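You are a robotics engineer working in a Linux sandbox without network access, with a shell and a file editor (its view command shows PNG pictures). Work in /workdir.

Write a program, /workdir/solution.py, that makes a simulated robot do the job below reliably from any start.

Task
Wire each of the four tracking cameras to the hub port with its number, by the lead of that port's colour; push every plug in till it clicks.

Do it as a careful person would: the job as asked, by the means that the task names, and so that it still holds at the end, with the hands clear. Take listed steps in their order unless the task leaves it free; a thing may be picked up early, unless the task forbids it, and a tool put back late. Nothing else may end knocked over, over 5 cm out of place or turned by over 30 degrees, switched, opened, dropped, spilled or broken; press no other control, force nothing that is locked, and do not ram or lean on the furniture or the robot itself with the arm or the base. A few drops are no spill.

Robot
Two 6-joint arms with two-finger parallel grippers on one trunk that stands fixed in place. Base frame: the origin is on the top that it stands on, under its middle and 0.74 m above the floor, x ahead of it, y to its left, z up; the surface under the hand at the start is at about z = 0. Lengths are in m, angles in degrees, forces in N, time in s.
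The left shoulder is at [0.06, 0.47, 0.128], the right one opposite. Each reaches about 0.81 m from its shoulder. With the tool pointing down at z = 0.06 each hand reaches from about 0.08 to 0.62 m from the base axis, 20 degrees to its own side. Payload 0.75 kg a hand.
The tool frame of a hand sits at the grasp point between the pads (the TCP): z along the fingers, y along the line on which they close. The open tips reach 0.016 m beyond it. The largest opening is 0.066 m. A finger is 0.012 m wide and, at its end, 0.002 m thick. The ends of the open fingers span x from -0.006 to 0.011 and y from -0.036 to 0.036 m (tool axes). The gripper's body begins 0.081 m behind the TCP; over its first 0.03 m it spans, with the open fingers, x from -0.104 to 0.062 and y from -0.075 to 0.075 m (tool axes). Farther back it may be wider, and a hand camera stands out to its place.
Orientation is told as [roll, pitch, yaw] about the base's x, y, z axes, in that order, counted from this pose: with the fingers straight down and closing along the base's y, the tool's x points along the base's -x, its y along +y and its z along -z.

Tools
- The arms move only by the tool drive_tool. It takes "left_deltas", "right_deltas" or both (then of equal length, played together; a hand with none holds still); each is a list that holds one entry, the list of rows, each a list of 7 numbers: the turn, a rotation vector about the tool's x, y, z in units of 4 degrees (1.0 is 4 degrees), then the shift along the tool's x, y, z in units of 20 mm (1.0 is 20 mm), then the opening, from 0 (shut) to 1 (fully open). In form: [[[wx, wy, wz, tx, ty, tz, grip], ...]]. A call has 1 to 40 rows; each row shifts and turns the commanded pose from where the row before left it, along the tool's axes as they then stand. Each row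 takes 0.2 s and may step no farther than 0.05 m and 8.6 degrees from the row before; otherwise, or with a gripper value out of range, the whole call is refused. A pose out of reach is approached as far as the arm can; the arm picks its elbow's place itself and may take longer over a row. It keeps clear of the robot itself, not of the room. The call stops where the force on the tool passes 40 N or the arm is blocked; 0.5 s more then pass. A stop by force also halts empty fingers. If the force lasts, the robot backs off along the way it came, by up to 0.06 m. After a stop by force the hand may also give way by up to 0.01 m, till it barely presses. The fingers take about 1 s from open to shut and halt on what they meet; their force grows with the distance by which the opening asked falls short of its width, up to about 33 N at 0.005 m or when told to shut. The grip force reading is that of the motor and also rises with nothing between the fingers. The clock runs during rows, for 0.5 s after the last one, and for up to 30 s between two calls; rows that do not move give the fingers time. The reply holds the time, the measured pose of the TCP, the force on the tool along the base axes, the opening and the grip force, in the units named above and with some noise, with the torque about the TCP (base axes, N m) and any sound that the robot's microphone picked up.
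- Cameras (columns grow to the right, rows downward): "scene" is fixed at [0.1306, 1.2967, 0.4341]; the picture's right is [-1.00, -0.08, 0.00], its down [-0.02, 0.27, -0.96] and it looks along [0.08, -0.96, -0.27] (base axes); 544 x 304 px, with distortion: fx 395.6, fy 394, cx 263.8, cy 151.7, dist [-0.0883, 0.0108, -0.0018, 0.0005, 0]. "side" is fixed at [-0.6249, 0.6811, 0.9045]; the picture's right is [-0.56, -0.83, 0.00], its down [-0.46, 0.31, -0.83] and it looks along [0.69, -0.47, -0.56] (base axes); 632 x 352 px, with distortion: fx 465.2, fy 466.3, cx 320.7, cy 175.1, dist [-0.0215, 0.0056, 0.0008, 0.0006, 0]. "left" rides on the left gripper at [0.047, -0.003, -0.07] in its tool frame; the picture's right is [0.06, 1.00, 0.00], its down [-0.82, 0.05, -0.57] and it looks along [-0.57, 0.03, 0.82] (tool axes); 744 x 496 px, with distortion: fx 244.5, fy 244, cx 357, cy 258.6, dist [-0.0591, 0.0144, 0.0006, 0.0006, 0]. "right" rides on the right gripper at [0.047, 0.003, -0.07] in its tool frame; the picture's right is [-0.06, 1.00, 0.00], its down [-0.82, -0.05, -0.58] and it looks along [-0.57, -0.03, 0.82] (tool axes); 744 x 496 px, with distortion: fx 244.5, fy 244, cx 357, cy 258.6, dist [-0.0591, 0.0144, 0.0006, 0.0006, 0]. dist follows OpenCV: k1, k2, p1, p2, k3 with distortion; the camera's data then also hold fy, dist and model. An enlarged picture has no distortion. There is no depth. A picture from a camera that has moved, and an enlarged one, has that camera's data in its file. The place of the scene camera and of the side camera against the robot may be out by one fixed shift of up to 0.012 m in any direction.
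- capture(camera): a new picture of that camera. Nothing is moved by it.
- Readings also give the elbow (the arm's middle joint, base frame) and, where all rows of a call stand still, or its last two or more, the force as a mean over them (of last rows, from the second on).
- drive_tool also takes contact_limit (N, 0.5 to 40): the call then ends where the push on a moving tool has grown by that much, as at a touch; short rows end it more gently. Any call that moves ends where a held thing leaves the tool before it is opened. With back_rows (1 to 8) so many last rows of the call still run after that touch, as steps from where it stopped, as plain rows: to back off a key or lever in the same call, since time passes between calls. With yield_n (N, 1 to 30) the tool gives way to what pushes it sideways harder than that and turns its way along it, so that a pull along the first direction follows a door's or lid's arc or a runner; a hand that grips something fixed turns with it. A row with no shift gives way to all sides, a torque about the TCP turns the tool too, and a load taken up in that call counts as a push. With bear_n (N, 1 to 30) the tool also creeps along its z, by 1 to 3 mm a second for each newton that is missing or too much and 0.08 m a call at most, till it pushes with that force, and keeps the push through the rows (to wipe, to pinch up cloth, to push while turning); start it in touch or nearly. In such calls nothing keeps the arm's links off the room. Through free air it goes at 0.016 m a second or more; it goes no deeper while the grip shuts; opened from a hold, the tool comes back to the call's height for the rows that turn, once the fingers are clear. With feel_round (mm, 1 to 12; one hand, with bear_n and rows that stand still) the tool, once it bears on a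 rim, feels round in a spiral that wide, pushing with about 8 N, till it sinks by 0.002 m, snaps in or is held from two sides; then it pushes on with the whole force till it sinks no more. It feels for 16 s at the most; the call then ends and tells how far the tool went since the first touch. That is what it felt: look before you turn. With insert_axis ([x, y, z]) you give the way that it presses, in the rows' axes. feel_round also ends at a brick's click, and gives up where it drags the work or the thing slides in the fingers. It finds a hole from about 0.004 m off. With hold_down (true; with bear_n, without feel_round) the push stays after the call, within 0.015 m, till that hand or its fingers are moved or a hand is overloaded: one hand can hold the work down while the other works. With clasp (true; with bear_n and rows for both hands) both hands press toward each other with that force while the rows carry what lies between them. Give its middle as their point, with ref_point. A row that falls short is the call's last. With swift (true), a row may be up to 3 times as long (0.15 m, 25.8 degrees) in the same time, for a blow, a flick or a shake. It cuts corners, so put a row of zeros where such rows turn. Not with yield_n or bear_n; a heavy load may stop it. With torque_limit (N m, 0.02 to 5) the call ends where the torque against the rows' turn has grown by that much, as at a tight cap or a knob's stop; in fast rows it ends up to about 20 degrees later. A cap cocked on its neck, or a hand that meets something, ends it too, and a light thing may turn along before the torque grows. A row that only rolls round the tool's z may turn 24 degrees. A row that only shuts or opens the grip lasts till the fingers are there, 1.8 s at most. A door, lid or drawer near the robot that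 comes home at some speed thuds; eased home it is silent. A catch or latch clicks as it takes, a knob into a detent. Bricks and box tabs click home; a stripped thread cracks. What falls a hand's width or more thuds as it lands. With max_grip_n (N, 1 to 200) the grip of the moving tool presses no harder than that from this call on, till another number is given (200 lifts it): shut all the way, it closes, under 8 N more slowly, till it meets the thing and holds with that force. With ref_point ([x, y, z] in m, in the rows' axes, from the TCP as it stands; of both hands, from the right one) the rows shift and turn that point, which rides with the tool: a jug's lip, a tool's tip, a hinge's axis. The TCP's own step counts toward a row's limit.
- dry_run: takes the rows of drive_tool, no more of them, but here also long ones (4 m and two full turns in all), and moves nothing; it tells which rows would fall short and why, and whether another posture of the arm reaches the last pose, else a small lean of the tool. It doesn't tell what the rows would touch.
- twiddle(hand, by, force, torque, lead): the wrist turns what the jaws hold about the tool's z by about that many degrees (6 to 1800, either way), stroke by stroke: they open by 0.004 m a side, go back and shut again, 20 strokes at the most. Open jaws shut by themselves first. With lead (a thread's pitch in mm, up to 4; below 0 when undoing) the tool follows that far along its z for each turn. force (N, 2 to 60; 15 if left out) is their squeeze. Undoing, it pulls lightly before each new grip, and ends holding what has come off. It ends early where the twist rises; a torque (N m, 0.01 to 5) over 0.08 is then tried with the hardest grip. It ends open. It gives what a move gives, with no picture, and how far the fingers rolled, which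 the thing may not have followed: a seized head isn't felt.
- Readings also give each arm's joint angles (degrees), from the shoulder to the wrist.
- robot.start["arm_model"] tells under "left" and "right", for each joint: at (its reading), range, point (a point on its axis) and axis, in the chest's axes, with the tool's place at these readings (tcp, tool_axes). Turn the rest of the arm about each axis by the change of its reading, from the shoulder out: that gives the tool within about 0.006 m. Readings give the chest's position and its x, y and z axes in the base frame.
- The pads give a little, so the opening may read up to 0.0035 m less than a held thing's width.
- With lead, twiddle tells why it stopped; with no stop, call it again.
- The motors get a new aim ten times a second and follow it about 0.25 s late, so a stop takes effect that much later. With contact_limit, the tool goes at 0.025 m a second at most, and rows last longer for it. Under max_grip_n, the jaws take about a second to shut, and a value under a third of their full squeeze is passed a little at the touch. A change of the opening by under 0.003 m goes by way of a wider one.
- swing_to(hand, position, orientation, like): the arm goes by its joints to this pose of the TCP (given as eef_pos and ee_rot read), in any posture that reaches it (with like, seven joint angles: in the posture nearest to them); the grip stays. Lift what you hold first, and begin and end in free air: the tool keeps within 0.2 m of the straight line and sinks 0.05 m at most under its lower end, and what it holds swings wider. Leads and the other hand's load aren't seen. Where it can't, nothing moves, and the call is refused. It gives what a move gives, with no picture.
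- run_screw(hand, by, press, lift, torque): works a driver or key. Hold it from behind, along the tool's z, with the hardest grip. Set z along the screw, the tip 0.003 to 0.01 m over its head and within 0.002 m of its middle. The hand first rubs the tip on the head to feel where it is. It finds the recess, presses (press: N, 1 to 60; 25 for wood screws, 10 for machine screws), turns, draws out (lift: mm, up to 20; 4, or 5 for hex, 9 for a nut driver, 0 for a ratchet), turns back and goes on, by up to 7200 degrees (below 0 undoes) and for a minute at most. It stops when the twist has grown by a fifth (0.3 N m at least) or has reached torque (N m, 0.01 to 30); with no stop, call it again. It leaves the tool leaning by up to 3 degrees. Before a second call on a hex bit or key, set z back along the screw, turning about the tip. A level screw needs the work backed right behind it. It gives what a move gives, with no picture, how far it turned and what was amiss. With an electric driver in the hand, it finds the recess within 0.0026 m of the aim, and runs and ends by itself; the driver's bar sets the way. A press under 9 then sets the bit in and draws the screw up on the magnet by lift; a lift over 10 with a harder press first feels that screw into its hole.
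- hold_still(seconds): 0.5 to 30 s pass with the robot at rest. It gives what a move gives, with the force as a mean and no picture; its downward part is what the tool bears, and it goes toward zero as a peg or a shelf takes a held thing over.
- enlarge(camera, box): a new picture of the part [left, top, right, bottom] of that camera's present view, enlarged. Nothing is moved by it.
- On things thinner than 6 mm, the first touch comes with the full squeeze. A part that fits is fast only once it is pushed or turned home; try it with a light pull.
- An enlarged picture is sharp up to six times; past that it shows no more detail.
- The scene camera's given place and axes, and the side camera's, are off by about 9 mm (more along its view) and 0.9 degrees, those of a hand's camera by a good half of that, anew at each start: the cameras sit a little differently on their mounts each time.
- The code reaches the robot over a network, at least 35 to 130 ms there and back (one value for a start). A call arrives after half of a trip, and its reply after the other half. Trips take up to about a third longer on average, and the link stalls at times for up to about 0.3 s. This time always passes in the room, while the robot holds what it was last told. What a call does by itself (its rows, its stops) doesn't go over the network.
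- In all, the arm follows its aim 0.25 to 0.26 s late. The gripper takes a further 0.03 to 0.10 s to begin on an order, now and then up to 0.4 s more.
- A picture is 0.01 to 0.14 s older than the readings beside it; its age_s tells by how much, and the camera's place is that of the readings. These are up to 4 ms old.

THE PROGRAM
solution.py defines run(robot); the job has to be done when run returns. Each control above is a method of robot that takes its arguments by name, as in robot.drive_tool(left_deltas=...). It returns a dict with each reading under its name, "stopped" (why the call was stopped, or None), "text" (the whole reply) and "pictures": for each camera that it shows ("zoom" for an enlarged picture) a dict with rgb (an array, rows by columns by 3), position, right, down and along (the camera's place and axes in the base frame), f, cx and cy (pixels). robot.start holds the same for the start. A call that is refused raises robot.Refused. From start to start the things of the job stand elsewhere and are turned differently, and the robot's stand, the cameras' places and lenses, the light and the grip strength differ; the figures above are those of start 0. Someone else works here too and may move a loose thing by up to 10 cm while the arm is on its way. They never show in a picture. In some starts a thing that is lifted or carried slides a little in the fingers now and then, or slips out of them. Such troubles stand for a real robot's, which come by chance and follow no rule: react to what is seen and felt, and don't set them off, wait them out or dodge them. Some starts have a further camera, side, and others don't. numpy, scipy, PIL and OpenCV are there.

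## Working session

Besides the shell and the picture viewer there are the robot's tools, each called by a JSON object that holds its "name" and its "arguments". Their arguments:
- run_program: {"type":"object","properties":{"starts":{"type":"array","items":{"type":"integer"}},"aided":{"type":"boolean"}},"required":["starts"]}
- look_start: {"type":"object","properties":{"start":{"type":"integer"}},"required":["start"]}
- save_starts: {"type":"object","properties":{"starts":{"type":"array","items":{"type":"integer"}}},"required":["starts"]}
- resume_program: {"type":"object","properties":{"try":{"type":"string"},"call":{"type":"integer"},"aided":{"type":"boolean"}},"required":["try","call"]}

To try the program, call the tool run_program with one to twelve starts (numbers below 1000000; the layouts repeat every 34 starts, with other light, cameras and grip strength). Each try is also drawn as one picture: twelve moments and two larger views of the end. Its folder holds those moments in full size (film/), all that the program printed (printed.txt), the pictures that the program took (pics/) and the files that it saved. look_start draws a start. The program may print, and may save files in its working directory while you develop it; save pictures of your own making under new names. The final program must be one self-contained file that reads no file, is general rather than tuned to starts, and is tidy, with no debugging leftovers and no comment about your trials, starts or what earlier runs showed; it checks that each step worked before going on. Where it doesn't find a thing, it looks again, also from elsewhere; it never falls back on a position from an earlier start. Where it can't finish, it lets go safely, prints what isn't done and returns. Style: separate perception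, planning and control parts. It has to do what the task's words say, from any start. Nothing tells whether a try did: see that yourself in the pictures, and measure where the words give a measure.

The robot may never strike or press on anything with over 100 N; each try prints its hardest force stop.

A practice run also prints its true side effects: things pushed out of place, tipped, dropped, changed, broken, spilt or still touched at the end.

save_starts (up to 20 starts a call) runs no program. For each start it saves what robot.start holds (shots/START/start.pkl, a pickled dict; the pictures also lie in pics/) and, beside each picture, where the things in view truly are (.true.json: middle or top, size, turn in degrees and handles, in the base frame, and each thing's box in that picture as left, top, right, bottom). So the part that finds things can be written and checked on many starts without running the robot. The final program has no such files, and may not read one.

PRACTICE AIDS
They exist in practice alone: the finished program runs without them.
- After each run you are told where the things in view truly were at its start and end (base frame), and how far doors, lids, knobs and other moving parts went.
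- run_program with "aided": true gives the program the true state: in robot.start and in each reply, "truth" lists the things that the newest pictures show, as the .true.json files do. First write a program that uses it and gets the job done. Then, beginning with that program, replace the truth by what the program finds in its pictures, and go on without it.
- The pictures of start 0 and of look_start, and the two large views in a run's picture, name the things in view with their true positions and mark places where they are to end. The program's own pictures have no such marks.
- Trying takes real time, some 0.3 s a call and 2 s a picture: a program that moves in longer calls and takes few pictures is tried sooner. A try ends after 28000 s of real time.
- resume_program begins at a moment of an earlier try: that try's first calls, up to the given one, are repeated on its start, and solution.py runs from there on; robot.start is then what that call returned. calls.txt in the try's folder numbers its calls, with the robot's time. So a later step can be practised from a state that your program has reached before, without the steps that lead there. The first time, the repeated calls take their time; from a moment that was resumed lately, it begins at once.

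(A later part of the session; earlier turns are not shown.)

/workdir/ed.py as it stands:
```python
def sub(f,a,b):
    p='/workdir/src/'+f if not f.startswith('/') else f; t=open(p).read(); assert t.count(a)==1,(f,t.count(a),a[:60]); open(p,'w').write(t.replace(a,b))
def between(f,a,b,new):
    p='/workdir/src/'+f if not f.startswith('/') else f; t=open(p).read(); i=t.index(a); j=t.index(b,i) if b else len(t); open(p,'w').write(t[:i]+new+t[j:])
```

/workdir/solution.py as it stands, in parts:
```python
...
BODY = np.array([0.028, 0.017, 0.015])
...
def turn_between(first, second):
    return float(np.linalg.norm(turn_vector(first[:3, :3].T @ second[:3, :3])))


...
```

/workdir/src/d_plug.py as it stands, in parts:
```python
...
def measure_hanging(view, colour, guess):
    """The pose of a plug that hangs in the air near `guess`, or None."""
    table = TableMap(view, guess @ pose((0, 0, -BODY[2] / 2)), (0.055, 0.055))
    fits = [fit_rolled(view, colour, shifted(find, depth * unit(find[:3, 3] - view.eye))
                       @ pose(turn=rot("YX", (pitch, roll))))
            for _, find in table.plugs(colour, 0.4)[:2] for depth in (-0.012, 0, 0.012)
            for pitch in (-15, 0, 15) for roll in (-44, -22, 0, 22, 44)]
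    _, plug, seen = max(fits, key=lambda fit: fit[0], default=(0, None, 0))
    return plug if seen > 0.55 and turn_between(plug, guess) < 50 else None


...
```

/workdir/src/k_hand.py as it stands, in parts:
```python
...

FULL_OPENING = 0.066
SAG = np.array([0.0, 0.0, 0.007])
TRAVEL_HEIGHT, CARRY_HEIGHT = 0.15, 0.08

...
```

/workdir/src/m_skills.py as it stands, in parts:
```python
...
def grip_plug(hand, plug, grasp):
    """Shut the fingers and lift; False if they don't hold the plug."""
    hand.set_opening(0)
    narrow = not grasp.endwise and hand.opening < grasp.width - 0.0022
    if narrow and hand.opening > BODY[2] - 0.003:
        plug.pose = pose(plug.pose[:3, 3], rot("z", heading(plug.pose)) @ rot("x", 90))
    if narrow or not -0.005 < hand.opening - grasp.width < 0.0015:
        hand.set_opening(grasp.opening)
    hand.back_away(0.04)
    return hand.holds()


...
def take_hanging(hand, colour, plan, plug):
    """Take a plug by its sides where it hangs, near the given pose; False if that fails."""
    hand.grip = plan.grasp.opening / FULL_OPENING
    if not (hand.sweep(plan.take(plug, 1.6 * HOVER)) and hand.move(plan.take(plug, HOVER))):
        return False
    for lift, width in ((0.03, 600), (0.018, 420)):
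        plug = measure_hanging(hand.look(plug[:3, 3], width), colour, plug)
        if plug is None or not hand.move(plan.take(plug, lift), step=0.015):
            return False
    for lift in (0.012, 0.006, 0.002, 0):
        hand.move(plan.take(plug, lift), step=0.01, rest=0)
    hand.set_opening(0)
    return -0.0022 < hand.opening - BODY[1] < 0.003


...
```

```bash
cd /workdir; cat dbg.py | head -120; ls runs | tail -30
```

```text
# ---- development only
import pickle as _pk, functools as _ft, traceback as _tb, time as _tm
_LOG=[]; _T=[]; _NOW=[0.0]; _CALL=[0]
def D(T): return '%s %s'%(np.round(T[:3,3]*1000,1).tolist(),np.round(Rotation.from_matrix(T[:3,:3]).as_euler('xyz',degrees=True),0).astype(int).tolist())
def say(*a): _T.append('%5.0f c%-3d '%(_NOW[0],_CALL[0])+' '.join(str(x) for x in a))
def keep(tag,**kw):
    for k,v in kw.items():
        if isinstance(v,View):
            kw[k]=dict(pose=v.pose,n=getattr(v,'n',None),hand=getattr(v,'hand',None))
    _LOG.append((tag,kw))
def dump():
    _pk.dump(_LOG,open('log.pkl','wb')); open('trace.txt','w').write('\n'.join(_T)+'\n')
def after(owner,name):
    def deco(f):
        g=getattr(owner,name) if owner else globals()[name]
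        def w(*a,**k):
            r=g(*a,**k); f(r,*a,**k); return r
        if owner: setattr(owner,name,w)
        else: globals()[name]=w
    return deco
def G(g): return 'grasp(%d,%d,%d)'%(g.yaw,g.pitch,g.roll)
_N=[0]; _STAT={}
def stat(k): _STAT[k]=_STAT.get(k,0)+1
@after(Hand,'look')
def _(v,h,*a,**k):
    _CALL[0]+=1; v.n=_N[0]; v.hand=h.name; _N[0]+=1; keep('look',view=v,tool=h.tool,opening=h.opening)
@after(Hand,'read')
def _(r,h,reply):
    _NOW[0]=reply['time']; _CALL[0]+=('arm_model' not in reply)
    extra=[l for l in reply['text'].split('\n') if not l.startswith(('left_','right_','chest','time','left joints','right joints','stops so far'))]
    t=' | '.join(extra)
    t=re.sub(r'the force on the tool changed by as much.*','LIMIT',t); t=re.sub(r'\(the readings are from.*','',t); t=t.replace('hand out of reach, approached as far as the arm can','OUT')
    if extra and 'arm_model' not in reply: say('    !',h.name,t[:200])
    if 'OUT' in t: stat('out')
    if 'passed its limit' in t or 'blocked' in t: stat('forcestop')
@after(Hand,'move')
def _(r,h,*tools,**k):
    if not r and 'contact_limit' not in k: say('    ! move short',h.name,D(h.tool),'wanted',D(tools[-1])); stat('short')
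@after(Hand,'calibrate')
def _(r,h,v): say('calib',h.name,r,D(inverse(h.told_mount)@h.mount))
@after(None,'find_sockets')
def _(r,v,*a,**k):
    say('  sockets #%d'%v.n,[(c[0],int(T[0,3]*1000),int(T[1,3]*1000),int(T[2,3]*1000)) for c,T in r])
    for c,T in r: keep('socket',view=v,socket=T)
@after(None,'loose_plugs')
def _(r,t,*a):
    say('  loose #%d'%t.view.n,[(p.colour[0],round(float(p.score),2),int(p.pose[0,3]*1000),int(p.pose[1,3]*1000),int(heading(p.pose))) for p in r])
@after(None,'measure_lying')
def _(r,v,c,g,w): keep('plug',view=v,plug=r[0],colour=c,guess=g,kind='lying'); say('  lying #%d'%v.n,c,D(r[0]),round(r[1],2))
@after(None,'leads_across')
def _(r,v,c,p,ahead):
    if r: say('    covered' if ahead>0.02 else '    TRAPPED #%d'%v.n,r); stat('covered' if ahead>0.02 else 'trapped')
    if ahead<0.02: keep('plug',view=v,plug=p,colour=c,guess=p,kind='lifted')
@after(None,'measure_held')
def _(r,v,c,g):
    keep('plug',view=v,plug=g if r is None else r,colour=c,guess=g,kind='held')
    if r is None: say('  held NOT FOUND #%d'%v.n); stat('heldfail')
    else: say('  held #%d change'%v.n,D(inverse(g)@r))
@after(Entry,'sight_mouth')
def _(r,e,v):
    keep('socket',view=v,socket=e.seen)
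    say('  sight True off',np.round(e.offset()*1000,1).tolist(),'sock',D(e.seen),'held',D(e.held))
@after(Entry,'line_up')
def _(r,e):
    if not r: say('  lined False'); stat('badhold')
@after(None,'measure_socket')
def _(r,v,c,g,h): say('  msock #%d'%v.n,None if r is None else np.round((inverse(g)@r)[:3,3]*1000,1).tolist())
_enter0=Entry.enter
def _enter1(e,aim):
    h=e.hand; offs=[]; mv=h.move
    def m(*a,**k):
        r=mv(*a,**k); offs.append(np.round(e.offset()*1000,1).tolist()); return r
    h.move=m
    try: r=_enter0(e,aim)
    finally: del h.move
    say('  enter',r,len(offs),*offs[-5:]); r or stat('touch'); return r
Entry.enter=_enter1
@after(Job,'find_rail')
def _(r,j): say('RAIL',D(j.rail.frame))
@after(Hand,'bear')
def _(r,h,way,f,*a,**k): say('  bear',f,h.clicks,h.reply[h.name+'_wrist_force'],'spare',int(1000*h.arm.spare_reach(h.tool)))
@after(Entry,'push_home')
def _(r,e):
    say('  home',r,np.round(e.offset()*1000,1).tolist())
    stat('in' if r else 'miss')
@after(None,'seen_empty')
def _(r,v,c,s,slack):
    if slack<0.02 and r is not None: say('  STILL EMPTY'); stat('notsit')
@after(Hand,'could_go')
def _(r,h,tools): _CALL[0]+=1; None
@after(Planner,'pull')
def _(r,pl,plug,pieces,cl): say(' pull',len(pieces),None if r is None else (r[0].name,G(r[1]),D(r[2]),np.round(r[3],2).tolist())); stat('pull')
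@after(None,'pull_lead')
def _(r,*a):
    say('  pulled',r)
    if not r: stat('pullfail')
@after(None,'sight_piece')
def _(r,v,c,p): say('  piece #%d'%v.n,None if r is None else D(r))
@after(Job,'inspect')
def _(r,j): say('INSPECTED',r); r or stat('cameout')
@after(None,'close_in')
def _(r,h,rail,p,g): say('  closed in',r,np.round((h.tool-g.tool(p.pose,0,p.crowded))[:3,3]*1000,1).tolist())
@after(None,'close_in')
def _(r,*a): r or stat('closefail')
@after(Hand,'set_opening')
def _(r,h,o):
    if o==0: say('  shut',h.opening)
@after(None,'grip_plug')
def _(r,h,p,g):
    if not r: say('  GRIP FAILED'); stat('gripfail')
@after(None,'set_down')
def _(r,h,t): say('  set down',D(t)); stat('down')
@after(Planner,'shift')
def _(r,pl,plug,*a): say(' shift',None if r is None else (r[0].name,G(r[1]),D(r[2])))
@after(Planner,'next_task')
def _(r,pl,*a):
    if r: say('TASK',r[0].colour,'socket y',int(r[0].rough[1,3]*1000),'plug',D(r[1].pose),'gap',int(1000*pl.rail.gap(r[1].pose[:3,3])),'tries',r[0].tries,'hidden'*r[1].hidden)
@after(Job,'search')
013_start2
013_start4
014_start0
014_start1
014_start19
014_start3
015_start0
016_start0
016_start3
017_start19
018_start0
018_start1
018_start19
018_start3
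019_start0
019_start2
020_start5
021_start10
021_start11
021_start12
021_start5
021_start6
021_start7
021_start8
021_start9
022_start11
022_start12
022_start9
023_start6
024_start6
```

```bash
cd /workdir; for r in runs/01[4-9]_* runs/02[0-2]_*; do [ -f $r/trace.txt ] && echo "$r $(grep -E ' shut ' $r/trace.txt | awk '{printf "%.1f\n",$NF*1000}' | awk '$1>12 && $1<19' | sort -n | uniq -c | awk '{printf "%sx%s ",$2,$1}')"; done
```

```text
runs/014_start0 15.8x4 16.0x6 
runs/014_start1 15.6x1 16.0x6 
runs/014_start19 16.0x9 16.1x1 16.3x1 18.1x1 
runs/014_start3 15.8x9 16.2x1 18.2x1 
runs/018_start0 15.8x5 16.0x7 
runs/018_start1 16.0x22 16.4x1 
runs/018_start19 15.8x1 16.0x14 
runs/018_start3 13.9x1 15.8x7 16.0x4 16.3x1 
runs/019_start0 15.8x6 16.0x3 
runs/019_start2 15.8x5 16.0x6 17.8x1 
runs/020_start5 15.7x1 15.9x18 16.0x1 16.3x1 17.4x2 17.7x1 
runs/021_start10 15.9x10 16.2x1 
runs/021_start11 15.8x10 16.1x6 
runs/021_start12 15.7x7 15.9x10 
runs/021_start5 15.9x12 16.9x1 
runs/021_start6 13.7x1 14.0x3 15.1x1 16.0x13 16.2x1 18.2x1 
runs/021_start7 15.9x6 16.0x4 
runs/021_start8 13.9x4 15.8x1 15.9x12 16.1x5 
runs/021_start9 15.8x2 15.9x7 16.1x5 
runs/022_start11 15.8x9 16.1x3 16.3x1 
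runs/022_start12 15.7x4 15.9x7 16.2x1 
runs/022_start9 15.8x1 15.9x7 16.1x4 
```

```bash
cd /workdir; python3 - <<'E'
from ed import *
sub('src/m_skills.py','hand.opening < grasp.width - 0.0022','hand.opening < grasp.width - PAD_GIVE')
sub('src/m_skills.py','return -0.0022 < hand.opening - BODY[1] < 0.003','return -PAD_GIVE < hand.opening - BODY[1] < 0.003')
sub('src/k_hand.py','FULL_OPENING = 0.066\n','FULL_OPENING = 0.066\nPAD_GIVE = 0.0017       # the most by which a held plug reads narrower than it is\n')
sub('src/d_plug.py','turn_between(plug, guess) < 50','turn_between(plug, guess) < 60')
E
python3 mk.py dbg.py; wc solution.py
```

```text
  2139  12070 102857 solution.py
Traceback (most recent call last):
  File "<stdin>", line 2, in <module>
  File "/workdir/ed.py", line 2, in sub
    p='/workdir/src/'+f if not f.startswith('/') else f; t=open(p).read(); assert t.count(a)==1,(f,t.count(a),a[:60]); open(p,'w').write(t.replace(a,b))
                                                           ~~~~^^^
FileNotFoundError: [Errno 2] No such file or directory: '/workdir/src/src/m_skills.py'
```

```bash
cd /workdir; python3 - <<'E'
from ed import *
sub('m_skills.py','hand.opening < grasp.width - 0.0022','hand.opening < grasp.width - PAD_GIVE')
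sub('m_skills.py','return -0.0022 < hand.opening - BODY[1] < 0.003','return -PAD_GIVE < hand.opening - BODY[1] < 0.003')
sub('k_hand.py','FULL_OPENING = 0.066\n','FULL_OPENING = 0.066\nPAD_GIVE = 0.0017       # the most by which a held plug reads narrower than it is\n')
sub('d_plug.py','turn_between(plug, guess) < 50','turn_between(plug, guess) < 60')
E
python3 mk.py dbg.py; wc solution.py
```

```text
  2140  12086 102943 solution.py
```

{"name": "run_program", "arguments": {"starts": [13,14,15,16,17,18,6,8]}}

```text
start 13: the program ran to its end; ended at 612 s after 478 calls; force stops 1, the hardest at 40 N; side effects: none; picture: runs/025_start13/film.png
truly, at the start (base frame, m): blue lead middle [0.213, -0.076, 0.004]; blue plug middle [0.186, 0.236, 0.008], turned -1.0 degrees; blue plug middle [0.234, -0.387, 0.008], turned 167.0 degrees; red lead middle [0.23, -0.027, 0.003]; red plug middle [0.272, 0.291, 0.008], turned -7.0 degrees; red plug middle [0.19, -0.345, 0.008], turned 174.0 degrees; green lead middle [0.401, 0.149, 0.003]; green plug middle [0.364, 0.468, 0.008], turned 8.0 degrees; green plug middle [0.404, -0.172, 0.008], turned 171.0 degrees; yellow lead middle [0.464, -0.089, 0.003]; yellow plug middle [0.45, 0.232, 0.008], turned 1.0 degrees; yellow plug middle [0.469, -0.411, 0.008], turned -178.0 degrees
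truly, at the end (base frame, m): blue lead middle [0.3, -0.098, 0.015]; blue plug middle [0.461, -0.054, 0.034], turned -91.0 degrees; blue plug middle [0.461, -0.195, 0.034], turned -90.0 degrees; red lead middle [0.3, 0.177, 0.013]; red plug middle [0.461, 0.235, 0.034], turned -91.0 degrees; red plug middle [0.461, 0.095, 0.034], turned -90.0 degrees; green lead middle [0.325, 0.202, 0.011]; green plug middle [0.462, 0.365, 0.034], turned -90.0 degrees; green plug middle [0.461, -0.005, 0.034], turned -90.0 degrees; yellow lead middle [0.318, -0.136, 0.013]; yellow plug middle [0.461, 0.045, 0.034], turned -90.0 degrees; yellow plug middle [0.462, -0.325, 0.034], turned -90.0 degrees
{'search': 2, 'pull': 1, 'take': 20, 'down': 5, 'in': 8, 'gripfail': 1, 'forcestop': 1, 'touch': 2}

start 14: the program ran to its end; ended at 719 s after 498 calls; force stops 1, the hardest at 40 N; side effects: none; picture: runs/025_start14/film.png
truly, at the start (base frame, m): blue lead middle [0.128, 0.024, 0.003]; blue plug middle [0.072, 0.341, 0.008], turned 10.0 degrees; blue plug middle [0.184, -0.292, 0.008], turned -170.0 degrees; red lead middle [0.187, -0.048, 0.003]; red plug middle [0.15, 0.271, 0.008], turned 7.0 degrees; red plug middle [0.227, -0.367, 0.008], turned -173.0 degrees; green lead middle [0.25, 0.018, 0.003]; green plug middle [0.23, 0.339, 0.008], turned 4.0 degrees; green plug middle [0.271, -0.303, 0.008], turned -176.0 degrees; yellow lead middle [0.329, -0.023, 0.003]; yellow plug middle [0.295, 0.297, 0.008], turned 6.0 degrees; yellow plug middle [0.362, -0.342, 0.008], turned -174.0 degrees
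truly, at the end (base frame, m): blue lead middle [0.251, -0.147, 0.015]; blue plug middle [0.411, -0.105, 0.034], turned -90.0 degrees; blue plug middle [0.411, -0.245, 0.034], turned -89.0 degrees; red lead middle [0.252, 0.118, 0.013]; red plug middle [0.411, 0.185, 0.034], turned -90.0 degrees; red plug middle [0.411, 0.045, 0.035], turned -91.0 degrees; green lead middle [0.269, 0.131, 0.011]; green plug middle [0.411, 0.315, 0.034], turned -90.0 degrees; green plug middle [0.411, -0.055, 0.034], turned -90.0 degrees; yellow lead middle [0.267, -0.189, 0.013]; yellow plug middle [0.411, -0.005, 0.035], turned -90.0 degrees; yellow plug middle [0.411, -0.375, 0.034], turned -91.0 degrees
{'search': 1, 'take': 17, 'down': 4, 'in': 8, 'short': 3, 'forcestop': 4, 'miss': 4, 'again': 1}

start 15: the program ran to its end; ended at 629 s after 434 calls; force stops 2, the hardest at 40 N; side effects: none; picture: runs/025_start15/film.png
truly, at the start (base frame, m): blue lead middle [0.26, -0.052, 0.003]; blue plug middle [0.289, 0.261, 0.008], turned -17.0 degrees; blue plug middle [0.242, -0.368, 0.008], turned 173.0 degrees; red lead middle [0.327, 0.147, 0.003]; red plug middle [0.35, 0.466, 0.008], turned -4.0 degrees; red plug middle [0.301, -0.168, 0.008], turned -177.0 degrees; green lead middle [0.358, 0.043, 0.004]; green plug middle [0.266, 0.336, 0.008], turned 5.0 degrees; green plug middle [0.382, -0.266, 0.008], turned 170.0 degrees; yellow lead middle [0.294, 0.024, 0.005]; yellow plug middle [0.317, 0.34, 0.008], turned 5.0 degrees; yellow plug middle [0.333, -0.281, 0.008], turned -149.0 degrees
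truly, at the end (base frame, m): blue lead middle [0.313, -0.093, 0.014]; blue plug middle [0.411, -0.054, 0.035], turned -91.0 degrees; blue plug middle [0.411, -0.195, 0.034], turned -90.0 degrees; red lead middle [0.343, 0.098, 0.023]; red plug middle [0.411, 0.235, 0.034], turned -91.0 degrees; red plug middle [0.411, 0.096, 0.034], turned -92.0 degrees; green lead middle [0.357, 0.126, 0.023]; green plug middle [0.411, 0.364, 0.034], turned 94.0 degrees; green plug middle [0.411, -0.005, 0.034], turned -90.0 degrees; yellow lead middle [0.271, -0.129, 0.011]; yellow plug middle [0.409, 0.047, 0.033], turned -97.0 degrees; yellow plug middle [0.411, -0.325, 0.034], turned -90.0 degrees
{'search': 1, 'take': 22, 'in': 8, 'down': 5, 'forcestop': 2, 'covered': 2, 'pull': 1, 'badhold': 1}

start 16: the program ran to its end; ended at 463 s after 354 calls; force stops 2, the hardest at 40 N; side effects: none; picture: runs/025_start16/film.png
truly, at the start (base frame, m): blue lead middle [0.203, 0.066, 0.003]; blue plug middle [0.187, 0.387, 0.008], turned 3.0 degrees; blue plug middle [0.219, -0.255, 0.008], turned -177.0 degrees; red lead middle [0.263, 0.138, 0.003]; red plug middle [0.259, 0.46, 0.008], turned 1.0 degrees; red plug middle [0.27, -0.183, 0.008], turned -179.0 degrees; green lead middle [0.362, 0.171, 0.003]; green plug middle [0.33, 0.491, 0.008], turned 7.0 degrees; green plug middle [0.406, -0.148, 0.008], turned -165.0 degrees; yellow lead middle [0.403, 0.04, 0.003]; yellow plug middle [0.366, 0.36, 0.008], turned 10.0 degrees; yellow plug middle [0.432, -0.281, 0.008], turned -174.0 degrees
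truly, at the end (base frame, m): blue lead middle [0.301, -0.047, 0.015]; blue plug middle [0.461, -0.005, 0.034], turned -90.0 degrees; blue plug middle [0.461, -0.145, 0.035], turned -90.0 degrees; red lead middle [0.3, 0.226, 0.014]; red plug middle [0.462, 0.285, 0.034], turned -90.0 degrees; red plug middle [0.462, 0.145, 0.034], turned -90.0 degrees; green lead middle [0.321, 0.226, 0.012]; green plug middle [0.461, 0.415, 0.034], turned -90.0 degrees; green plug middle [0.461, 0.045, 0.034], turned -90.0 degrees; yellow lead middle [0.318, -0.087, 0.013]; yellow plug middle [0.462, 0.095, 0.034], turned -90.0 degrees; yellow plug middle [0.461, -0.275, 0.034], turned -90.0 degrees
{'search': 1, 'take': 13, 'down': 2, 'in': 8, 'forcestop': 2}

start 17: the program ran to its end; ended at 871 s after 619 calls; force stops 1, the hardest at 40 N; side effects: none; picture: runs/025_start17/film.png
truly, at the start (base frame, m): blue lead middle [0.183, -0.035, 0.003]; blue plug middle [0.217, 0.285, 0.008], turned -6.0 degrees; blue plug middle [0.148, -0.355, 0.008], turned 174.0 degrees; red lead middle [0.304, 0.088, 0.003]; red plug middle [0.258, 0.406, 0.008], turned 8.0 degrees; red plug middle [0.352, -0.23, 0.008], turned -172.0 degrees; green lead middle [0.443, 0.101, 0.003]; green plug middle [0.47, 0.421, 0.008], turned -5.0 degrees; green plug middle [0.419, -0.22, 0.008], turned 175.0 degrees; yellow lead middle [0.392, -0.148, 0.003]; yellow plug middle [0.429, 0.171, 0.008], turned -7.0 degrees; yellow plug middle [0.354, -0.467, 0.008], turned 173.0 degrees
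truly, at the end (base frame, m): blue lead middle [0.299, -0.158, 0.015]; blue plug middle [0.461, -0.105, 0.034], turned -90.0 degrees; blue plug middle [0.461, -0.245, 0.034], turned -90.0 degrees; red lead middle [0.304, 0.128, 0.014]; red plug middle [0.461, 0.185, 0.034], turned -91.0 degrees; red plug middle [0.461, 0.045, 0.034], turned -90.0 degrees; green lead middle [0.324, 0.127, 0.011]; green plug middle [0.461, 0.315, 0.034], turned -90.0 degrees; green plug middle [0.461, -0.055, 0.034], turned -90.0 degrees; yellow lead middle [0.318, -0.186, 0.013]; yellow plug middle [0.461, -0.005, 0.034], turned -91.0 degrees; yellow plug middle [0.461, -0.375, 0.034], turned -90.0 degrees
{'search': 2, 'take': 25, 'closefail': 2, 'down': 6, 'in': 8, 'touch': 3, 'forcestop': 4, 'gripfail': 1, 'miss': 3, 'again': 2}

start 18: the program ran to its end; ended at 543 s after 409 calls; force stops 1, the hardest at 40 N; side effects: none; picture: runs/025_start18/film.png
truly, at the start (base frame, m): blue lead middle [0.299, -0.057, 0.003]; blue plug middle [0.294, 0.265, 0.008], turned 1.0 degrees; blue plug middle [0.304, -0.378, 0.008], turned -179.0 degrees; red lead middle [0.261, 0.169, 0.003]; red plug middle [0.27, 0.491, 0.008], turned -1.0 degrees; red plug middle [0.255, -0.152, 0.008], turned 179.0 degrees; green lead middle [0.455, 0.072, 0.003]; green plug middle [0.465, 0.393, 0.008], turned -2.0 degrees; green plug middle [0.447, -0.25, 0.008], turned 178.0 degrees; yellow lead middle [0.375, 0.051, 0.003]; yellow plug middle [0.346, 0.372, 0.008], turned 5.0 degrees; yellow plug middle [0.404, -0.269, 0.008], turned -175.0 degrees
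truly, at the end (base frame, m): blue lead middle [0.301, -0.074, 0.015]; blue plug middle [0.461, -0.005, 0.035], turned -90.0 degrees; blue plug middle [0.461, -0.145, 0.034], turned -89.0 degrees; red lead middle [0.348, 0.129, 0.02]; red plug middle [0.461, 0.285, 0.034], turned -90.0 degrees; red plug middle [0.461, 0.144, 0.034], turned -88.0 degrees; green lead middle [0.321, 0.23, 0.012]; green plug middle [0.461, 0.415, 0.034], turned -90.0 degrees; green plug middle [0.461, 0.045, 0.034], turned -90.0 degrees; yellow lead middle [0.319, -0.09, 0.012]; yellow plug middle [0.462, 0.095, 0.034], turned -90.0 degrees; yellow plug middle [0.461, -0.275, 0.034], turned -90.0 degrees
{'search': 1, 'take': 13, 'down': 2, 'touch': 3, 'in': 8, 'forcestop': 1}

start 6: the program ran to its end; ended at 1343 s after 852 calls; force stops 0; side effects: none; picture: runs/025_start6/film.png
truly, at the start (base frame, m): blue lead middle [0.252, -0.047, 0.003]; blue plug middle [0.24, 0.274, 0.008], turned 2.0 degrees; blue plug middle [0.264, -0.368, 0.008], turned -178.0 degrees; red lead middle [0.379, 0.22, 0.004]; red plug middle [0.407, 0.54, 0.008], turned -5.0 degrees; red plug middle [0.38, -0.097, 0.008], turned -172.0 degrees; green lead middle [0.343, -0.036, 0.003]; green plug middle [0.341, 0.282, 0.008], turned -4.0 degrees; green plug middle [0.352, -0.356, 0.008], turned -178.0 degrees; yellow lead middle [0.408, 0.101, 0.003]; yellow plug middle [0.447, 0.421, 0.008], turned -7.0 degrees; yellow plug middle [0.366, -0.217, 0.008], turned 169.0 degrees
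truly, at the end (base frame, m): blue lead middle [0.242, 0.002, 0.009]; blue plug middle [0.234, 0.277, 0.008], turned -20.0 degrees; blue plug middle [0.461, -0.145, 0.035], turned -90.0 degrees; red lead middle [0.304, 0.202, 0.018]; red plug middle [0.461, 0.285, 0.034], turned -90.0 degrees; red plug middle [0.461, 0.145, 0.034], turned -90.0 degrees; green lead middle [0.32, 0.229, 0.012]; green plug middle [0.461, 0.415, 0.034], turned -90.0 degrees; green plug middle [0.461, 0.045, 0.035], turned -90.0 degrees; yellow lead middle [0.326, -0.066, 0.014]; yellow plug middle [0.461, 0.095, 0.034], turned -90.0 degrees; yellow plug middle [0.461, -0.275, 0.034], turned -90.0 degrees
Not done: the blue lead has 1 of its 2 plugs in.
{'search': 10, 'take': 36, 'down': 4, 'in': 7, 'covered': 9, 'pull': 4, 'pullfail': 1}

start 8: the program ran to its end; ended at 650 s after 452 calls; force stops 3, the hardest at 40 N; side effects: none; picture: runs/025_start8/film.png
truly, at the start (base frame, m): blue lead middle [0.183, 0.092, 0.003]; blue plug middle [0.207, 0.412, 0.008], turned -4.0 degrees; blue plug middle [0.158, -0.229, 0.008], turned 176.0 degrees; red lead middle [0.396, 0.16, 0.003]; red plug middle [0.38, 0.482, 0.008], turned 3.0 degrees; red plug middle [0.416, -0.16, 0.008], turned -177.0 degrees; green lead middle [0.445, -0.05, 0.003]; green plug middle [0.431, 0.271, 0.008], turned 7.0 degrees; green plug middle [0.453, -0.372, 0.008], turned -178.0 degrees; yellow lead middle [0.417, 0.027, 0.003]; yellow plug middle [0.411, 0.349, 0.008], turned 1.0 degrees; yellow plug middle [0.424, -0.294, 0.008], turned -180.0 degrees
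truly, at the end (base frame, m): blue lead middle [0.297, -0.13, 0.014]; blue plug middle [0.461, -0.055, 0.034], turned -90.0 degrees; blue plug middle [0.461, -0.195, 0.034], turned -90.0 degrees; red lead middle [0.4, 0.196, 0.016]; red plug middle [0.461, 0.235, 0.035], turned 89.0 degrees; red plug middle [0.461, 0.094, 0.035], turned -89.0 degrees; green lead middle [0.319, 0.18, 0.012]; green plug middle [0.461, 0.365, 0.034], turned -89.0 degrees; green plug middle [0.461, -0.005, 0.034], turned -91.0 degrees; yellow lead middle [0.32, -0.129, 0.012]; yellow plug middle [0.461, 0.046, 0.034], turned -92.0 degrees; yellow plug middle [0.461, -0.325, 0.034], turned -90.0 degrees
{'search': 1, 'take': 19, 'down': 4, 'in': 8, 'forcestop': 3, 'miss': 1, 'short': 1, 'again': 1}
```

```bash
cd /workdir; cat tr.sh; grep -nE 'TASK|search|SEARCH|pull|cover' runs/025_start6/trace.txt | cut -c1-170 | head -90
```

```text
#!/bin/bash
# tr.sh run from to
awk -v a=${2:-0} -v b=${3:-99999} '$1>=a && $1<=b' runs/$1/trace.txt | grep -v -e 'loose #' -e 'held #.*change' | sed 's/ sock \[.*held/ held/; s/^ *//; s/  */ /g; s/, /,/g; s/stops so far[^|]*| //' | cut -c1-${4:-170}
14:   55 c30  SEARCHED []
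15:   55 c30  TASK yellow socket y 95 plug [453.1, 420.1, 7.5] [0, 0, 82] gap 18 tries 0 
25:   78 c49  TASK yellow socket y 95 plug [312.0, 308.0, 7.1] [0, 0, 82] gap 158 tries 1 
27:   82 c52  TASK yellow socket y 95 plug [312.0, 308.0, 7.1] [0, 0, 82] gap 158 tries 1 
47:  116 c80  TASK yellow socket y -273 plug [362.8, -207.2, 7.5] [0, 0, -98] gap 104 tries 0 
49:  123 c84  TASK yellow socket y -273 plug [362.8, -207.2, 7.5] [0, 0, -98] gap 104 tries 0 
53:  128 c86  TASK yellow socket y -273 plug [371.3, -321.8, -0.7] [1, 1, 37] gap 94 tries 1 
57:  134 c88  TASK yellow socket y -273 plug [388.0, -308.7, -3.9] [-14, 2, -144] gap 78 tries 2 
62:  138 c90  TASK yellow socket y -273 plug [381.7, -319.4, 7.6] [2, 3, -146] gap 84 tries 3 
72:  163 c108 TASK yellow socket y -273 plug [316.0, -280.0, 7.5] [0, 0, -98] gap 150 tries 4 
76:  170 c110 TASK yellow socket y -273 plug [315.3, -332.5, 2.6] [-2, 3, -137] gap 150 tries 5 
96:  204 c138 TASK red socket y 283 plug [413.9, 540.2, 7.5] [0, 0, 84] gap 58 tries 0 
98:  211 c142 TASK red socket y 283 plug [413.9, 540.2, 7.5] [0, 0, 84] gap 58 tries 0 
118:  245 c171 TASK red socket y 144 plug [375.9, -80.5, 7.5] [0, 0, -82] gap 92 tries 0 
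120:  248 c174 TASK red socket y 144 plug [375.9, -80.5, 7.5] [0, 0, -82] gap 92 tries 0 
124:  253 c176 TASK red socket y 144 plug [367.7, -189.6, 5.4] [6, 2, -121] gap 99 tries 1 
134:  281 c195 TASK red socket y 144 plug [360.0, -92.0, 7.5] [0, 0, -81] gap 107 tries 2 
138:  290 c198 TASK red socket y 144 plug [372.3, -184.1, 6.8] [3, 0, -101] gap 94 tries 3 
149:  318 c217 TASK red socket y 144 plug [292.0, -140.0, 7.5] [0, 0, -67] gap 175 tries 4 
169:  360 c247 TASK green socket y 412 plug [344.6, 281.1, 7.5] [0, 0, 87] gap 126 tries 0 
171:  363 c250 TASK green socket y 412 plug [344.6, 281.1, 7.5] [0, 0, 87] gap 126 tries 0 
175:  368 c252 TASK green socket y 412 plug [285.4, 289.9, 5.5] [-2, -1, 102] gap 185 tries 1 
195:  405 c281 TASK green socket y 38 plug [349.9, -349.1, 7.5] [0, 0, -86] gap 116 tries 0 
200:  417 c286 TASK green socket y 38 plug [326.0, -120.0, 7.5] [0, 0, -81] gap 141 tries 1 
202:  423 c290 TASK green socket y 38 plug [326.0, -120.0, 7.5] [0, 0, -81] gap 141 tries 1 
206:  428 c292 TASK green socket y 38 plug [328.0, -141.8, 6.1] [0, -1, -84] gap 139 tries 2 
226:  460 c321 TASK blue socket y -145 plug [259.6, -361.5, 7.5] [0, 0, -89] gap 206 tries 0 
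228:  468 c326 TASK blue socket y -145 plug [259.6, -361.5, 7.5] [0, 0, -89] gap 206 tries 0 
248:  502 c356 TASK blue socket y -7 plug [245.2, 274.0, 7.5] [0, 0, 90] gap 225 tries 0 
250:  511 c360 TASK blue socket y -7 plug [245.2, 274.0, 7.5] [0, 0, 90] gap 225 tries 0 
254:  515 c362     covered ['red']
255:  515 c362 TASK blue socket y -7 plug [236.7, 275.1, 8.3] [3, -1, 61] gap 233 tries 1 
259:  521 c364     covered ['red']
260:  521 c364 TASK blue socket y -7 plug [238.9, 274.8, 6.7] [0, -2, 61] gap 231 tries 2 
261:  527 c366  pull 1 None
273:  562 c390 SEARCHED []
274:  562 c390 TASK blue socket y -7 plug [240.9, 267.5, 7.5] [0, 0, 59] gap 229 tries 3 
278:  566 c392     covered ['red']
279:  566 c392 TASK blue socket y -7 plug [239.1, 274.6, 6.7] [-3, -2, 61] gap 231 tries 4 
283:  570 c394     covered ['red']
284:  570 c394 TASK blue socket y -7 plug [238.7, 274.7, 7.1] [0, -2, 61] gap 232 tries 5 
285:  576 c396  pull 22 ('left', 'grasp(0,10,0)', '[205.4, 196.7, 2.6] [0, 0, 72]', [-0.06, -0.04, 0.0])
290:  590 c406   pulled False
314:  668 c457 SEARCHED ['blue']
315:  668 c457 TASK blue socket y -7 plug [231.9, 259.3, 7.5] [0, 0, -130] gap 238 tries 6 
341:  754 c511 SEARCHED ['blue']
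342:  754 c511 TASK blue socket y -7 plug [228.8, 255.7, 7.5] [0, 0, -132] gap 241 tries 7 
346:  762 c514     covered ['red']
347:  762 c514 TASK blue socket y -7 plug [230.0, 276.9, 6.4] [1, 1, 70] gap 240 tries 8 
351:  773 c516     covered ['red']
352:  773 c516 TASK blue socket y -7 plug [239.6, 281.5, -2.2] [6, 0, -114] gap 231 tries 9 
353:  780 c518  pull 0 None
376:  848 c566 SEARCHED ['blue']
377:  848 c566 TASK blue socket y -7 plug [232.5, 258.8, 7.5] [0, 0, -129] gap 238 tries 10 
403:  934 c619 SEARCHED ['blue']
404:  934 c619 TASK blue socket y -7 plug [231.8, 258.8, 7.5] [0, 0, -130] gap 238 tries 11 
430: 1020 c673 SEARCHED ['blue']
431: 1020 c673 TASK blue socket y -7 plug [230.5, 255.5, 7.5] [0, 0, -133] gap 240 tries 12 
435: 1028 c676     covered ['red']
436: 1028 c676 TASK blue socket y -7 plug [230.7, 277.6, 7.9] [4, 0, 69] gap 240 tries 13 
440: 1039 c678 TASK blue socket y -7 plug [240.4, 286.8, -13.2] [-34, -15, -118] gap 230 tries 14 
466: 1123 c730 SEARCHED ['blue']
467: 1123 c730 TASK blue socket y -7 plug [232.1, 258.7, 7.5] [0, 0, -128] gap 238 tries 15 
493: 1208 c783 SEARCHED ['blue']
494: 1208 c783 TASK blue socket y -7 plug [231.1, 258.2, 7.5] [0, 0, -130] gap 239 tries 16 
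499: 1217 c786     covered ['red']
500: 1217 c786 TASK blue socket y -7 plug [231.1, 276.4, 6.3] [0, -1, 69] gap 239 tries 17 
504: 1228 c788     covered ['red']
505: 1228 c788 TASK blue socket y -7 plug [237.9, 279.4, 7.1] [0, 1, -110] gap 232 tries 18 
506: 1234 c790  pull 0 None
529: 1307 c839 SEARCHED ['blue']
530: 1307 c839 TASK blue socket y -7 plug [240.8, 273.8, 7.5] [0, 0, 69] gap 229 tries 19 
```

```bash
cd /workdir; grep -nE 'TASK|shift|HANDED|pull|FAIL|enter|home|NOT|cover|TRAP|INSP|False|pop|AGAIN|limit|bear' runs/025_start15/trace.txt | cut -c1-190 | head -90
```

```text
14:   50 c28  TASK red socket y 256 plug [343.5, 488.0, 7.5] [0, 0, 86] gap 70 tries 0 
16:   55 c32  TASK red socket y 256 plug [343.5, 488.0, 7.5] [0, 0, 86] gap 70 tries 0 
31:   82 c56    enter True 7 [-5.8, 0.1, 0.2] [-1.6, 0.7, -0.1] [1.8, -0.1, 0.1] [2.3, -0.5, -0.6] [4.1, -1.3, -1.0]
32:   88 c57      ! left the left tool went since the first touch: [0.0056, 0.0, 0.0001] | heard: snap | stopped in row 2 (left hand): it sank and bears again, or is held from two sides; the
33:   88 c57    bear 16 1 [-2.9, 1.7, -0.6] spare 188
34:   88 c57    home True [12.0, -1.8, -1.3]
36:   90 c60  TASK green socket y -17 plug [385.3, -293.7, 7.5] [0, 0, -95] gap 64 tries 0 
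37:   90 c60   shift ('right', 'grasp(90,28,0)', '[320.0, -160.0, 7.5] [0, 0, -95]')
47:  114 c79  TASK green socket y -17 plug [328.0, -112.0, 7.5] [0, 0, -95] gap 113 tries 1 
49:  117 c82  TASK green socket y -17 plug [328.0, -112.0, 7.5] [0, 0, -95] gap 113 tries 1 
53:  122 c84  TASK green socket y -17 plug [301.1, -142.6, 15.4] [33, -5, -107] gap 141 tries 2 
55:  132 c88  TASK green socket y -17 plug [301.1, -142.6, 15.4] [33, -5, -107] gap 141 tries 2 
70:  163 c114   enter True 8 [-5.0, -0.7, 0.8] [-2.4, -0.2, 0.2] [0.8, -0.4, -0.2] [1.3, -0.4, -0.9] [2.9, -1.3, -1.0]
71:  167 c115     ! left the left tool went since the first touch: [0.0085, -0.0004, 0.0001] | heard: snap | stopped in row 2 (left hand): the force on the tool passed its limit at 40 N 
72:  167 c115   bear 16 2 [-5.3, 12.8, -2.3] spare 42
73:  167 c115   home True [11.8, -2.1, -1.9]
75:  169 c118 TASK yellow socket y -342 plug [338.0, -310.7, 7.5] [0, 0, -54] gap 112 tries 0 
77:  176 c122 TASK yellow socket y -342 plug [338.0, -310.7, 7.5] [0, 0, -54] gap 112 tries 0 
92:  202 c146   enter True 7 [-6.1, 0.2, 0.2] [-1.3, 0.8, 1.0] [1.2, -1.1, -0.1] [2.5, -0.9, -0.6] [4.6, -0.2, -0.9]
93:  205 c147     ! right the right tool went since the first touch: [0.0059, 0.0001, -0.0008] | heard: snap | stopped in row 2 (right hand): it sank and bears again, or is held from two sid
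94:  205 c147   bear 16 1 [-0.5, -2.5, -0.6] spare 240
95:  205 c147   home True [13.0, -0.8, -2.3]
97:  207 c150 TASK yellow socket y 32 plug [313.0, 356.8, 7.5] [0, 0, 97] gap 107 tries 0 
99:  214 c154 TASK yellow socket y 32 plug [313.0, 356.8, 7.5] [0, 0, 97] gap 107 tries 0 
103:  224 c158 TASK yellow socket y 32 plug [317.6, 268.6, 7.5] [0, 0, 87] gap 106 tries 1 
107:  229 c160     covered ['red']
108:  229 c160 TASK red socket y 123 plug [301.8, -202.2, 7.5] [0, 0, -86] gap 143 tries 0 
110:  235 c163 TASK red socket y 123 plug [301.8, -202.2, 7.5] [0, 0, -86] gap 143 tries 0 
114:  240 c165 TASK red socket y 123 plug [317.2, -196.3, -2.0] [-3, 1, -116] gap 127 tries 1 
115:  240 c165  shift ('right', 'grasp(0,25,0)', '[280.0, -160.0, -2.0] [0, 0, -78]')
124:  268 c184 TASK red socket y 123 plug [256.0, -168.0, 7.5] [0, 0, -78] gap 187 tries 2 
128:  277 c187 TASK red socket y 123 plug [239.5, -172.1, -0.5] [-4, 3, -110] gap 204 tries 3 
147:  306 c214   enter True 7 [-6.7, 0.1, -0.4] [-2.3, -0.6, 1.6] [-0.1, 0.5, 0.3] [2.4, -0.8, -0.8] [3.9, -0.8, -1.1]
148:  309 c215     ! left the left tool went since the first touch: [0.0077, 0.0003, 0.0001] | heard: snap | stopped in row 2 (left hand): it sank and bears again, or is held from two sides;
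149:  309 c215   bear 16 3 [-1.2, 3.1, -0.3] spare 120
150:  309 c215   home True [11.9, -1.0, -2.1]
152:  312 c218 TASK yellow socket y 32 plug [328.0, 250.8, 13.3] [-2, 0, 90] gap 96 tries 2 
156:  316 c220     covered ['red']
157:  316 c220 TASK yellow socket y 32 plug [330.2, 264.6, 13.3] [-1, -1, 89] gap 94 tries 3 
158:  321 c222  pull 16 ('left', 'grasp(0,25,-15)', '[323.0, 220.6, 3.0] [0, 0, 83]', [-0.04, -0.16, 0.0])
164:  341 c236   pulled True
166:  346 c238 TASK yellow socket y 32 plug [297.7, 118.5, 7.5] [0, 0, 80] gap 133 tries 4 
181:  377 c265   enter True 10 [-4.6, -0.5, 0.1] [-4.6, -0.8, 0.0] [-2.7, -1.1, -1.7] [-2.4, -1.3, -2.1] [7.0, -1.6, -1.3]
183:  394 c266   bear 16 3 [-23.8, 16.2, -4.6] spare 60
184:  411 c267     ! left the left tool went since the first touch: [0.0011, 0.0003, -0.0004] | heard: snap | stopped in row 2 (left hand): the force on the tool passed its limit at 40 N 
185:  411 c267   bear 22 4 [0.7, -0.6, 2.6] spare 56
186:  411 c267   home True [10.3, -1.5, -3.1]
188:  413 c270 TASK green socket y 386 plug [263.4, 352.4, 7.5] [0, 0, 96] gap 156 tries 0 
190:  417 c274 TASK green socket y 386 plug [263.4, 352.4, 7.5] [0, 0, 96] gap 156 tries 0 
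194:  427 c279 TASK green socket y 386 plug [224.8, 263.9, 7.5] [0, 0, 104] gap 199 tries 1 
205:  447 c293   lined False
208:  456 c301 TASK green socket y 386 plug [291.1, 368.0, 7.5] [0, 0, 3] gap 128 tries 2 
212:  458 c303 TASK green socket y 386 plug [284.9, 380.8, 6.0] [0, -2, 58] gap 134 tries 3 
227:  484 c327   enter True 7 [-4.8, -0.2, 0.4] [-2.0, -0.2, 0.5] [0.8, -0.3, -0.2] [2.6, -0.6, -0.7] [5.0, -0.8, -1.2]
228:  487 c328     ! left the left tool went since the first touch: [0.0054, -0.0002, 0.0] | heard: snap | stopped in row 2 (left hand): it sank and bears again, or is held from two sides; t
229:  487 c328   bear 16 5 [1.1, 0.9, 0.8] spare 246
230:  487 c328   home True [13.1, -1.5, -1.4]
232:  490 c331 TASK blue socket y -203 plug [271.8, -398.1, 7.5] [0, 0, -93] gap 182 tries 0 
234:  496 c336 TASK blue socket y -203 plug [271.8, -398.1, 7.5] [0, 0, -93] gap 182 tries 0 
238:  500 c339 TASK blue socket y -203 plug [234.1, -371.3, 10.6] [-1, -4, -80] gap 218 tries 1 
253:  526 c365   enter True 7 [-6.1, 0.5, 0.8] [-1.0, 0.1, 0.5] [1.0, -0.2, 0.6] [2.1, -0.2, -0.4] [5.3, -0.4, -0.3]
254:  529 c366     ! right the right tool went since the first touch: [0.0067, 0.0001, -0.0009] | heard: snap | stopped in row 2 (right hand): it sank and bears again, or is held from two si
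255:  529 c366   bear 16 2 [1.2, 0.4, -0.5] spare 164
256:  529 c366   home True [12.8, -0.7, -1.9]
258:  531 c369 TASK blue socket y -66 plug [287.1, 278.3, 7.5] [0, 0, 73] gap 136 tries 0 
259:  531 c369  shift ('left', 'grasp(0,25,0)', '[280.0, 180.0, 7.5] [0, 0, 73]')
269:  556 c389 TASK blue socket y -66 plug [280.0, 180.0, 7.5] [0, 0, 73] gap 148 tries 1 
271:  564 c393 TASK blue socket y -66 plug [280.0, 180.0, 7.5] [0, 0, 73] gap 148 tries 1 
275:  568 c395 TASK blue socket y -66 plug [278.6, 168.9, -0.4] [-38, 9, 101] gap 149 tries 2 
291:  596 c421   enter True 8 [-4.8, 0.4, 0.7] [-1.9, -1.4, 0.3] [0.6, 0.2, -1.7] [1.9, 0.2, -0.9] [3.3, -0.1, -0.9]
292:  601 c422     ! right the right tool went since the first touch: [0.0088, 0.0001, -0.0005] | heard: snap | stopped in row 2 (right hand): it sank and bears again, or is held from two si
293:  601 c422   bear 16 3 [-2.2, -2.6, -0.6] spare 80
294:  601 c422   home True [12.0, -0.6, -2.5]
299:  623 c433 INSPECTED True
```

```bash
cd /workdir; sed -n 166,188p runs/025_start15/trace.txt | cut -c1-330; ls runs/025_start15 runs/025_start15/film; sed -n 264,270p runs/025_start15/calls.txt
```

```text
  346 c238 TASK yellow socket y 32 plug [297.7, 118.5, 7.5] [0, 0, 80] gap 133 tries 4 
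  346 c238  take left grasp(0,25,0) clear 34
  352 c240   loose #71 [('y', 1.0, 299, 115, 81)]
  352 c240   lying #71 yellow [298.4, 111.5, 12.4] [1, -4, 81] 0.85
  354 c242   loose #72 [('y', 1.0, 298, 111, 81)]
  354 c242   lying #72 yellow [297.7, 107.7, 14.0] [0, -3, 81] 0.91
  357 c245   closed in True [1.2, -0.9, -1.5]
  358 c246   shut 0.0159
  364 c251   held #74 change [-2.1, 0.1, 0.7] [0, -3, 1]
  364 c251   msock #74 [1.6, -0.7, -0.7]
  364 c251   sight True off [-60.0, -1.9, -0.0] sock [434.0, 57.6, 37.2] [2, 1, 2] held [1.2, 0.1, 12.2] [-179, -22, 179]
  366 c253   msock #75 [-0.8, -1.4, -1.6]
  366 c253   sight True off [-34.5, 4.7, -1.9] sock [433.3, 56.2, 35.5] [2, 1, 2] held [1.2, 0.1, 12.2] [-179, -22, 179]
  368 c255   msock #76 [-0.0, -0.9, -0.6]
  368 c255   sight True off [-16.1, 1.9, 0.1] sock [433.3, 55.3, 34.9] [2, 1, 2] held [1.2, 0.1, 12.2] [-179, -22, 179]
  377 c265   enter True 10 [-4.6, -0.5, 0.1] [-4.6, -0.8, 0.0] [-2.7, -1.1, -1.7] [-2.4, -1.3, -2.1] [7.0, -1.6, -1.3]
  394 c266     ! left the left tool went since the first touch: [0.0032, 0.0002, 0.0]
  394 c266   bear 16 3 [-23.8, 16.2, -4.6] spare 60
  411 c267     ! left the left tool went since the first touch: [0.0011, 0.0003, -0.0004] | heard: snap | stopped in row 2 (left hand): the force on the tool passed its limit at 40 N 
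  411 c267   bear 22 4 [0.7, -0.6, 2.6] spare 56
  411 c267   home True [10.3, -1.5, -3.1]
  413 c270   sockets #77 []
  413 c270 TASK green socket y 386 plug [263.4, 352.4, 7.5] [0, 0, 96] gap 156 tries 0 
runs/025_start15:
calls.txt
film
film.png
log.pkl
pics
printed.txt
solution.py
trace.txt

runs/025_start15/film:
00_0s.png
01_26s.png
02_60s.png
03_88s.png
04_110s.png
05_146s.png
06_194s.png
07_251s.png
08_310s.png
09_394s.png
10_516s.png
11_629s.png
264 375.7 s drive_tool
265 376.9 s drive_tool
266 394.1 s drive_tool
267 411.2 s drive_tool
268 412.2 s drive_tool
269 413.3 s drive_tool
270 413.4 s capture
```

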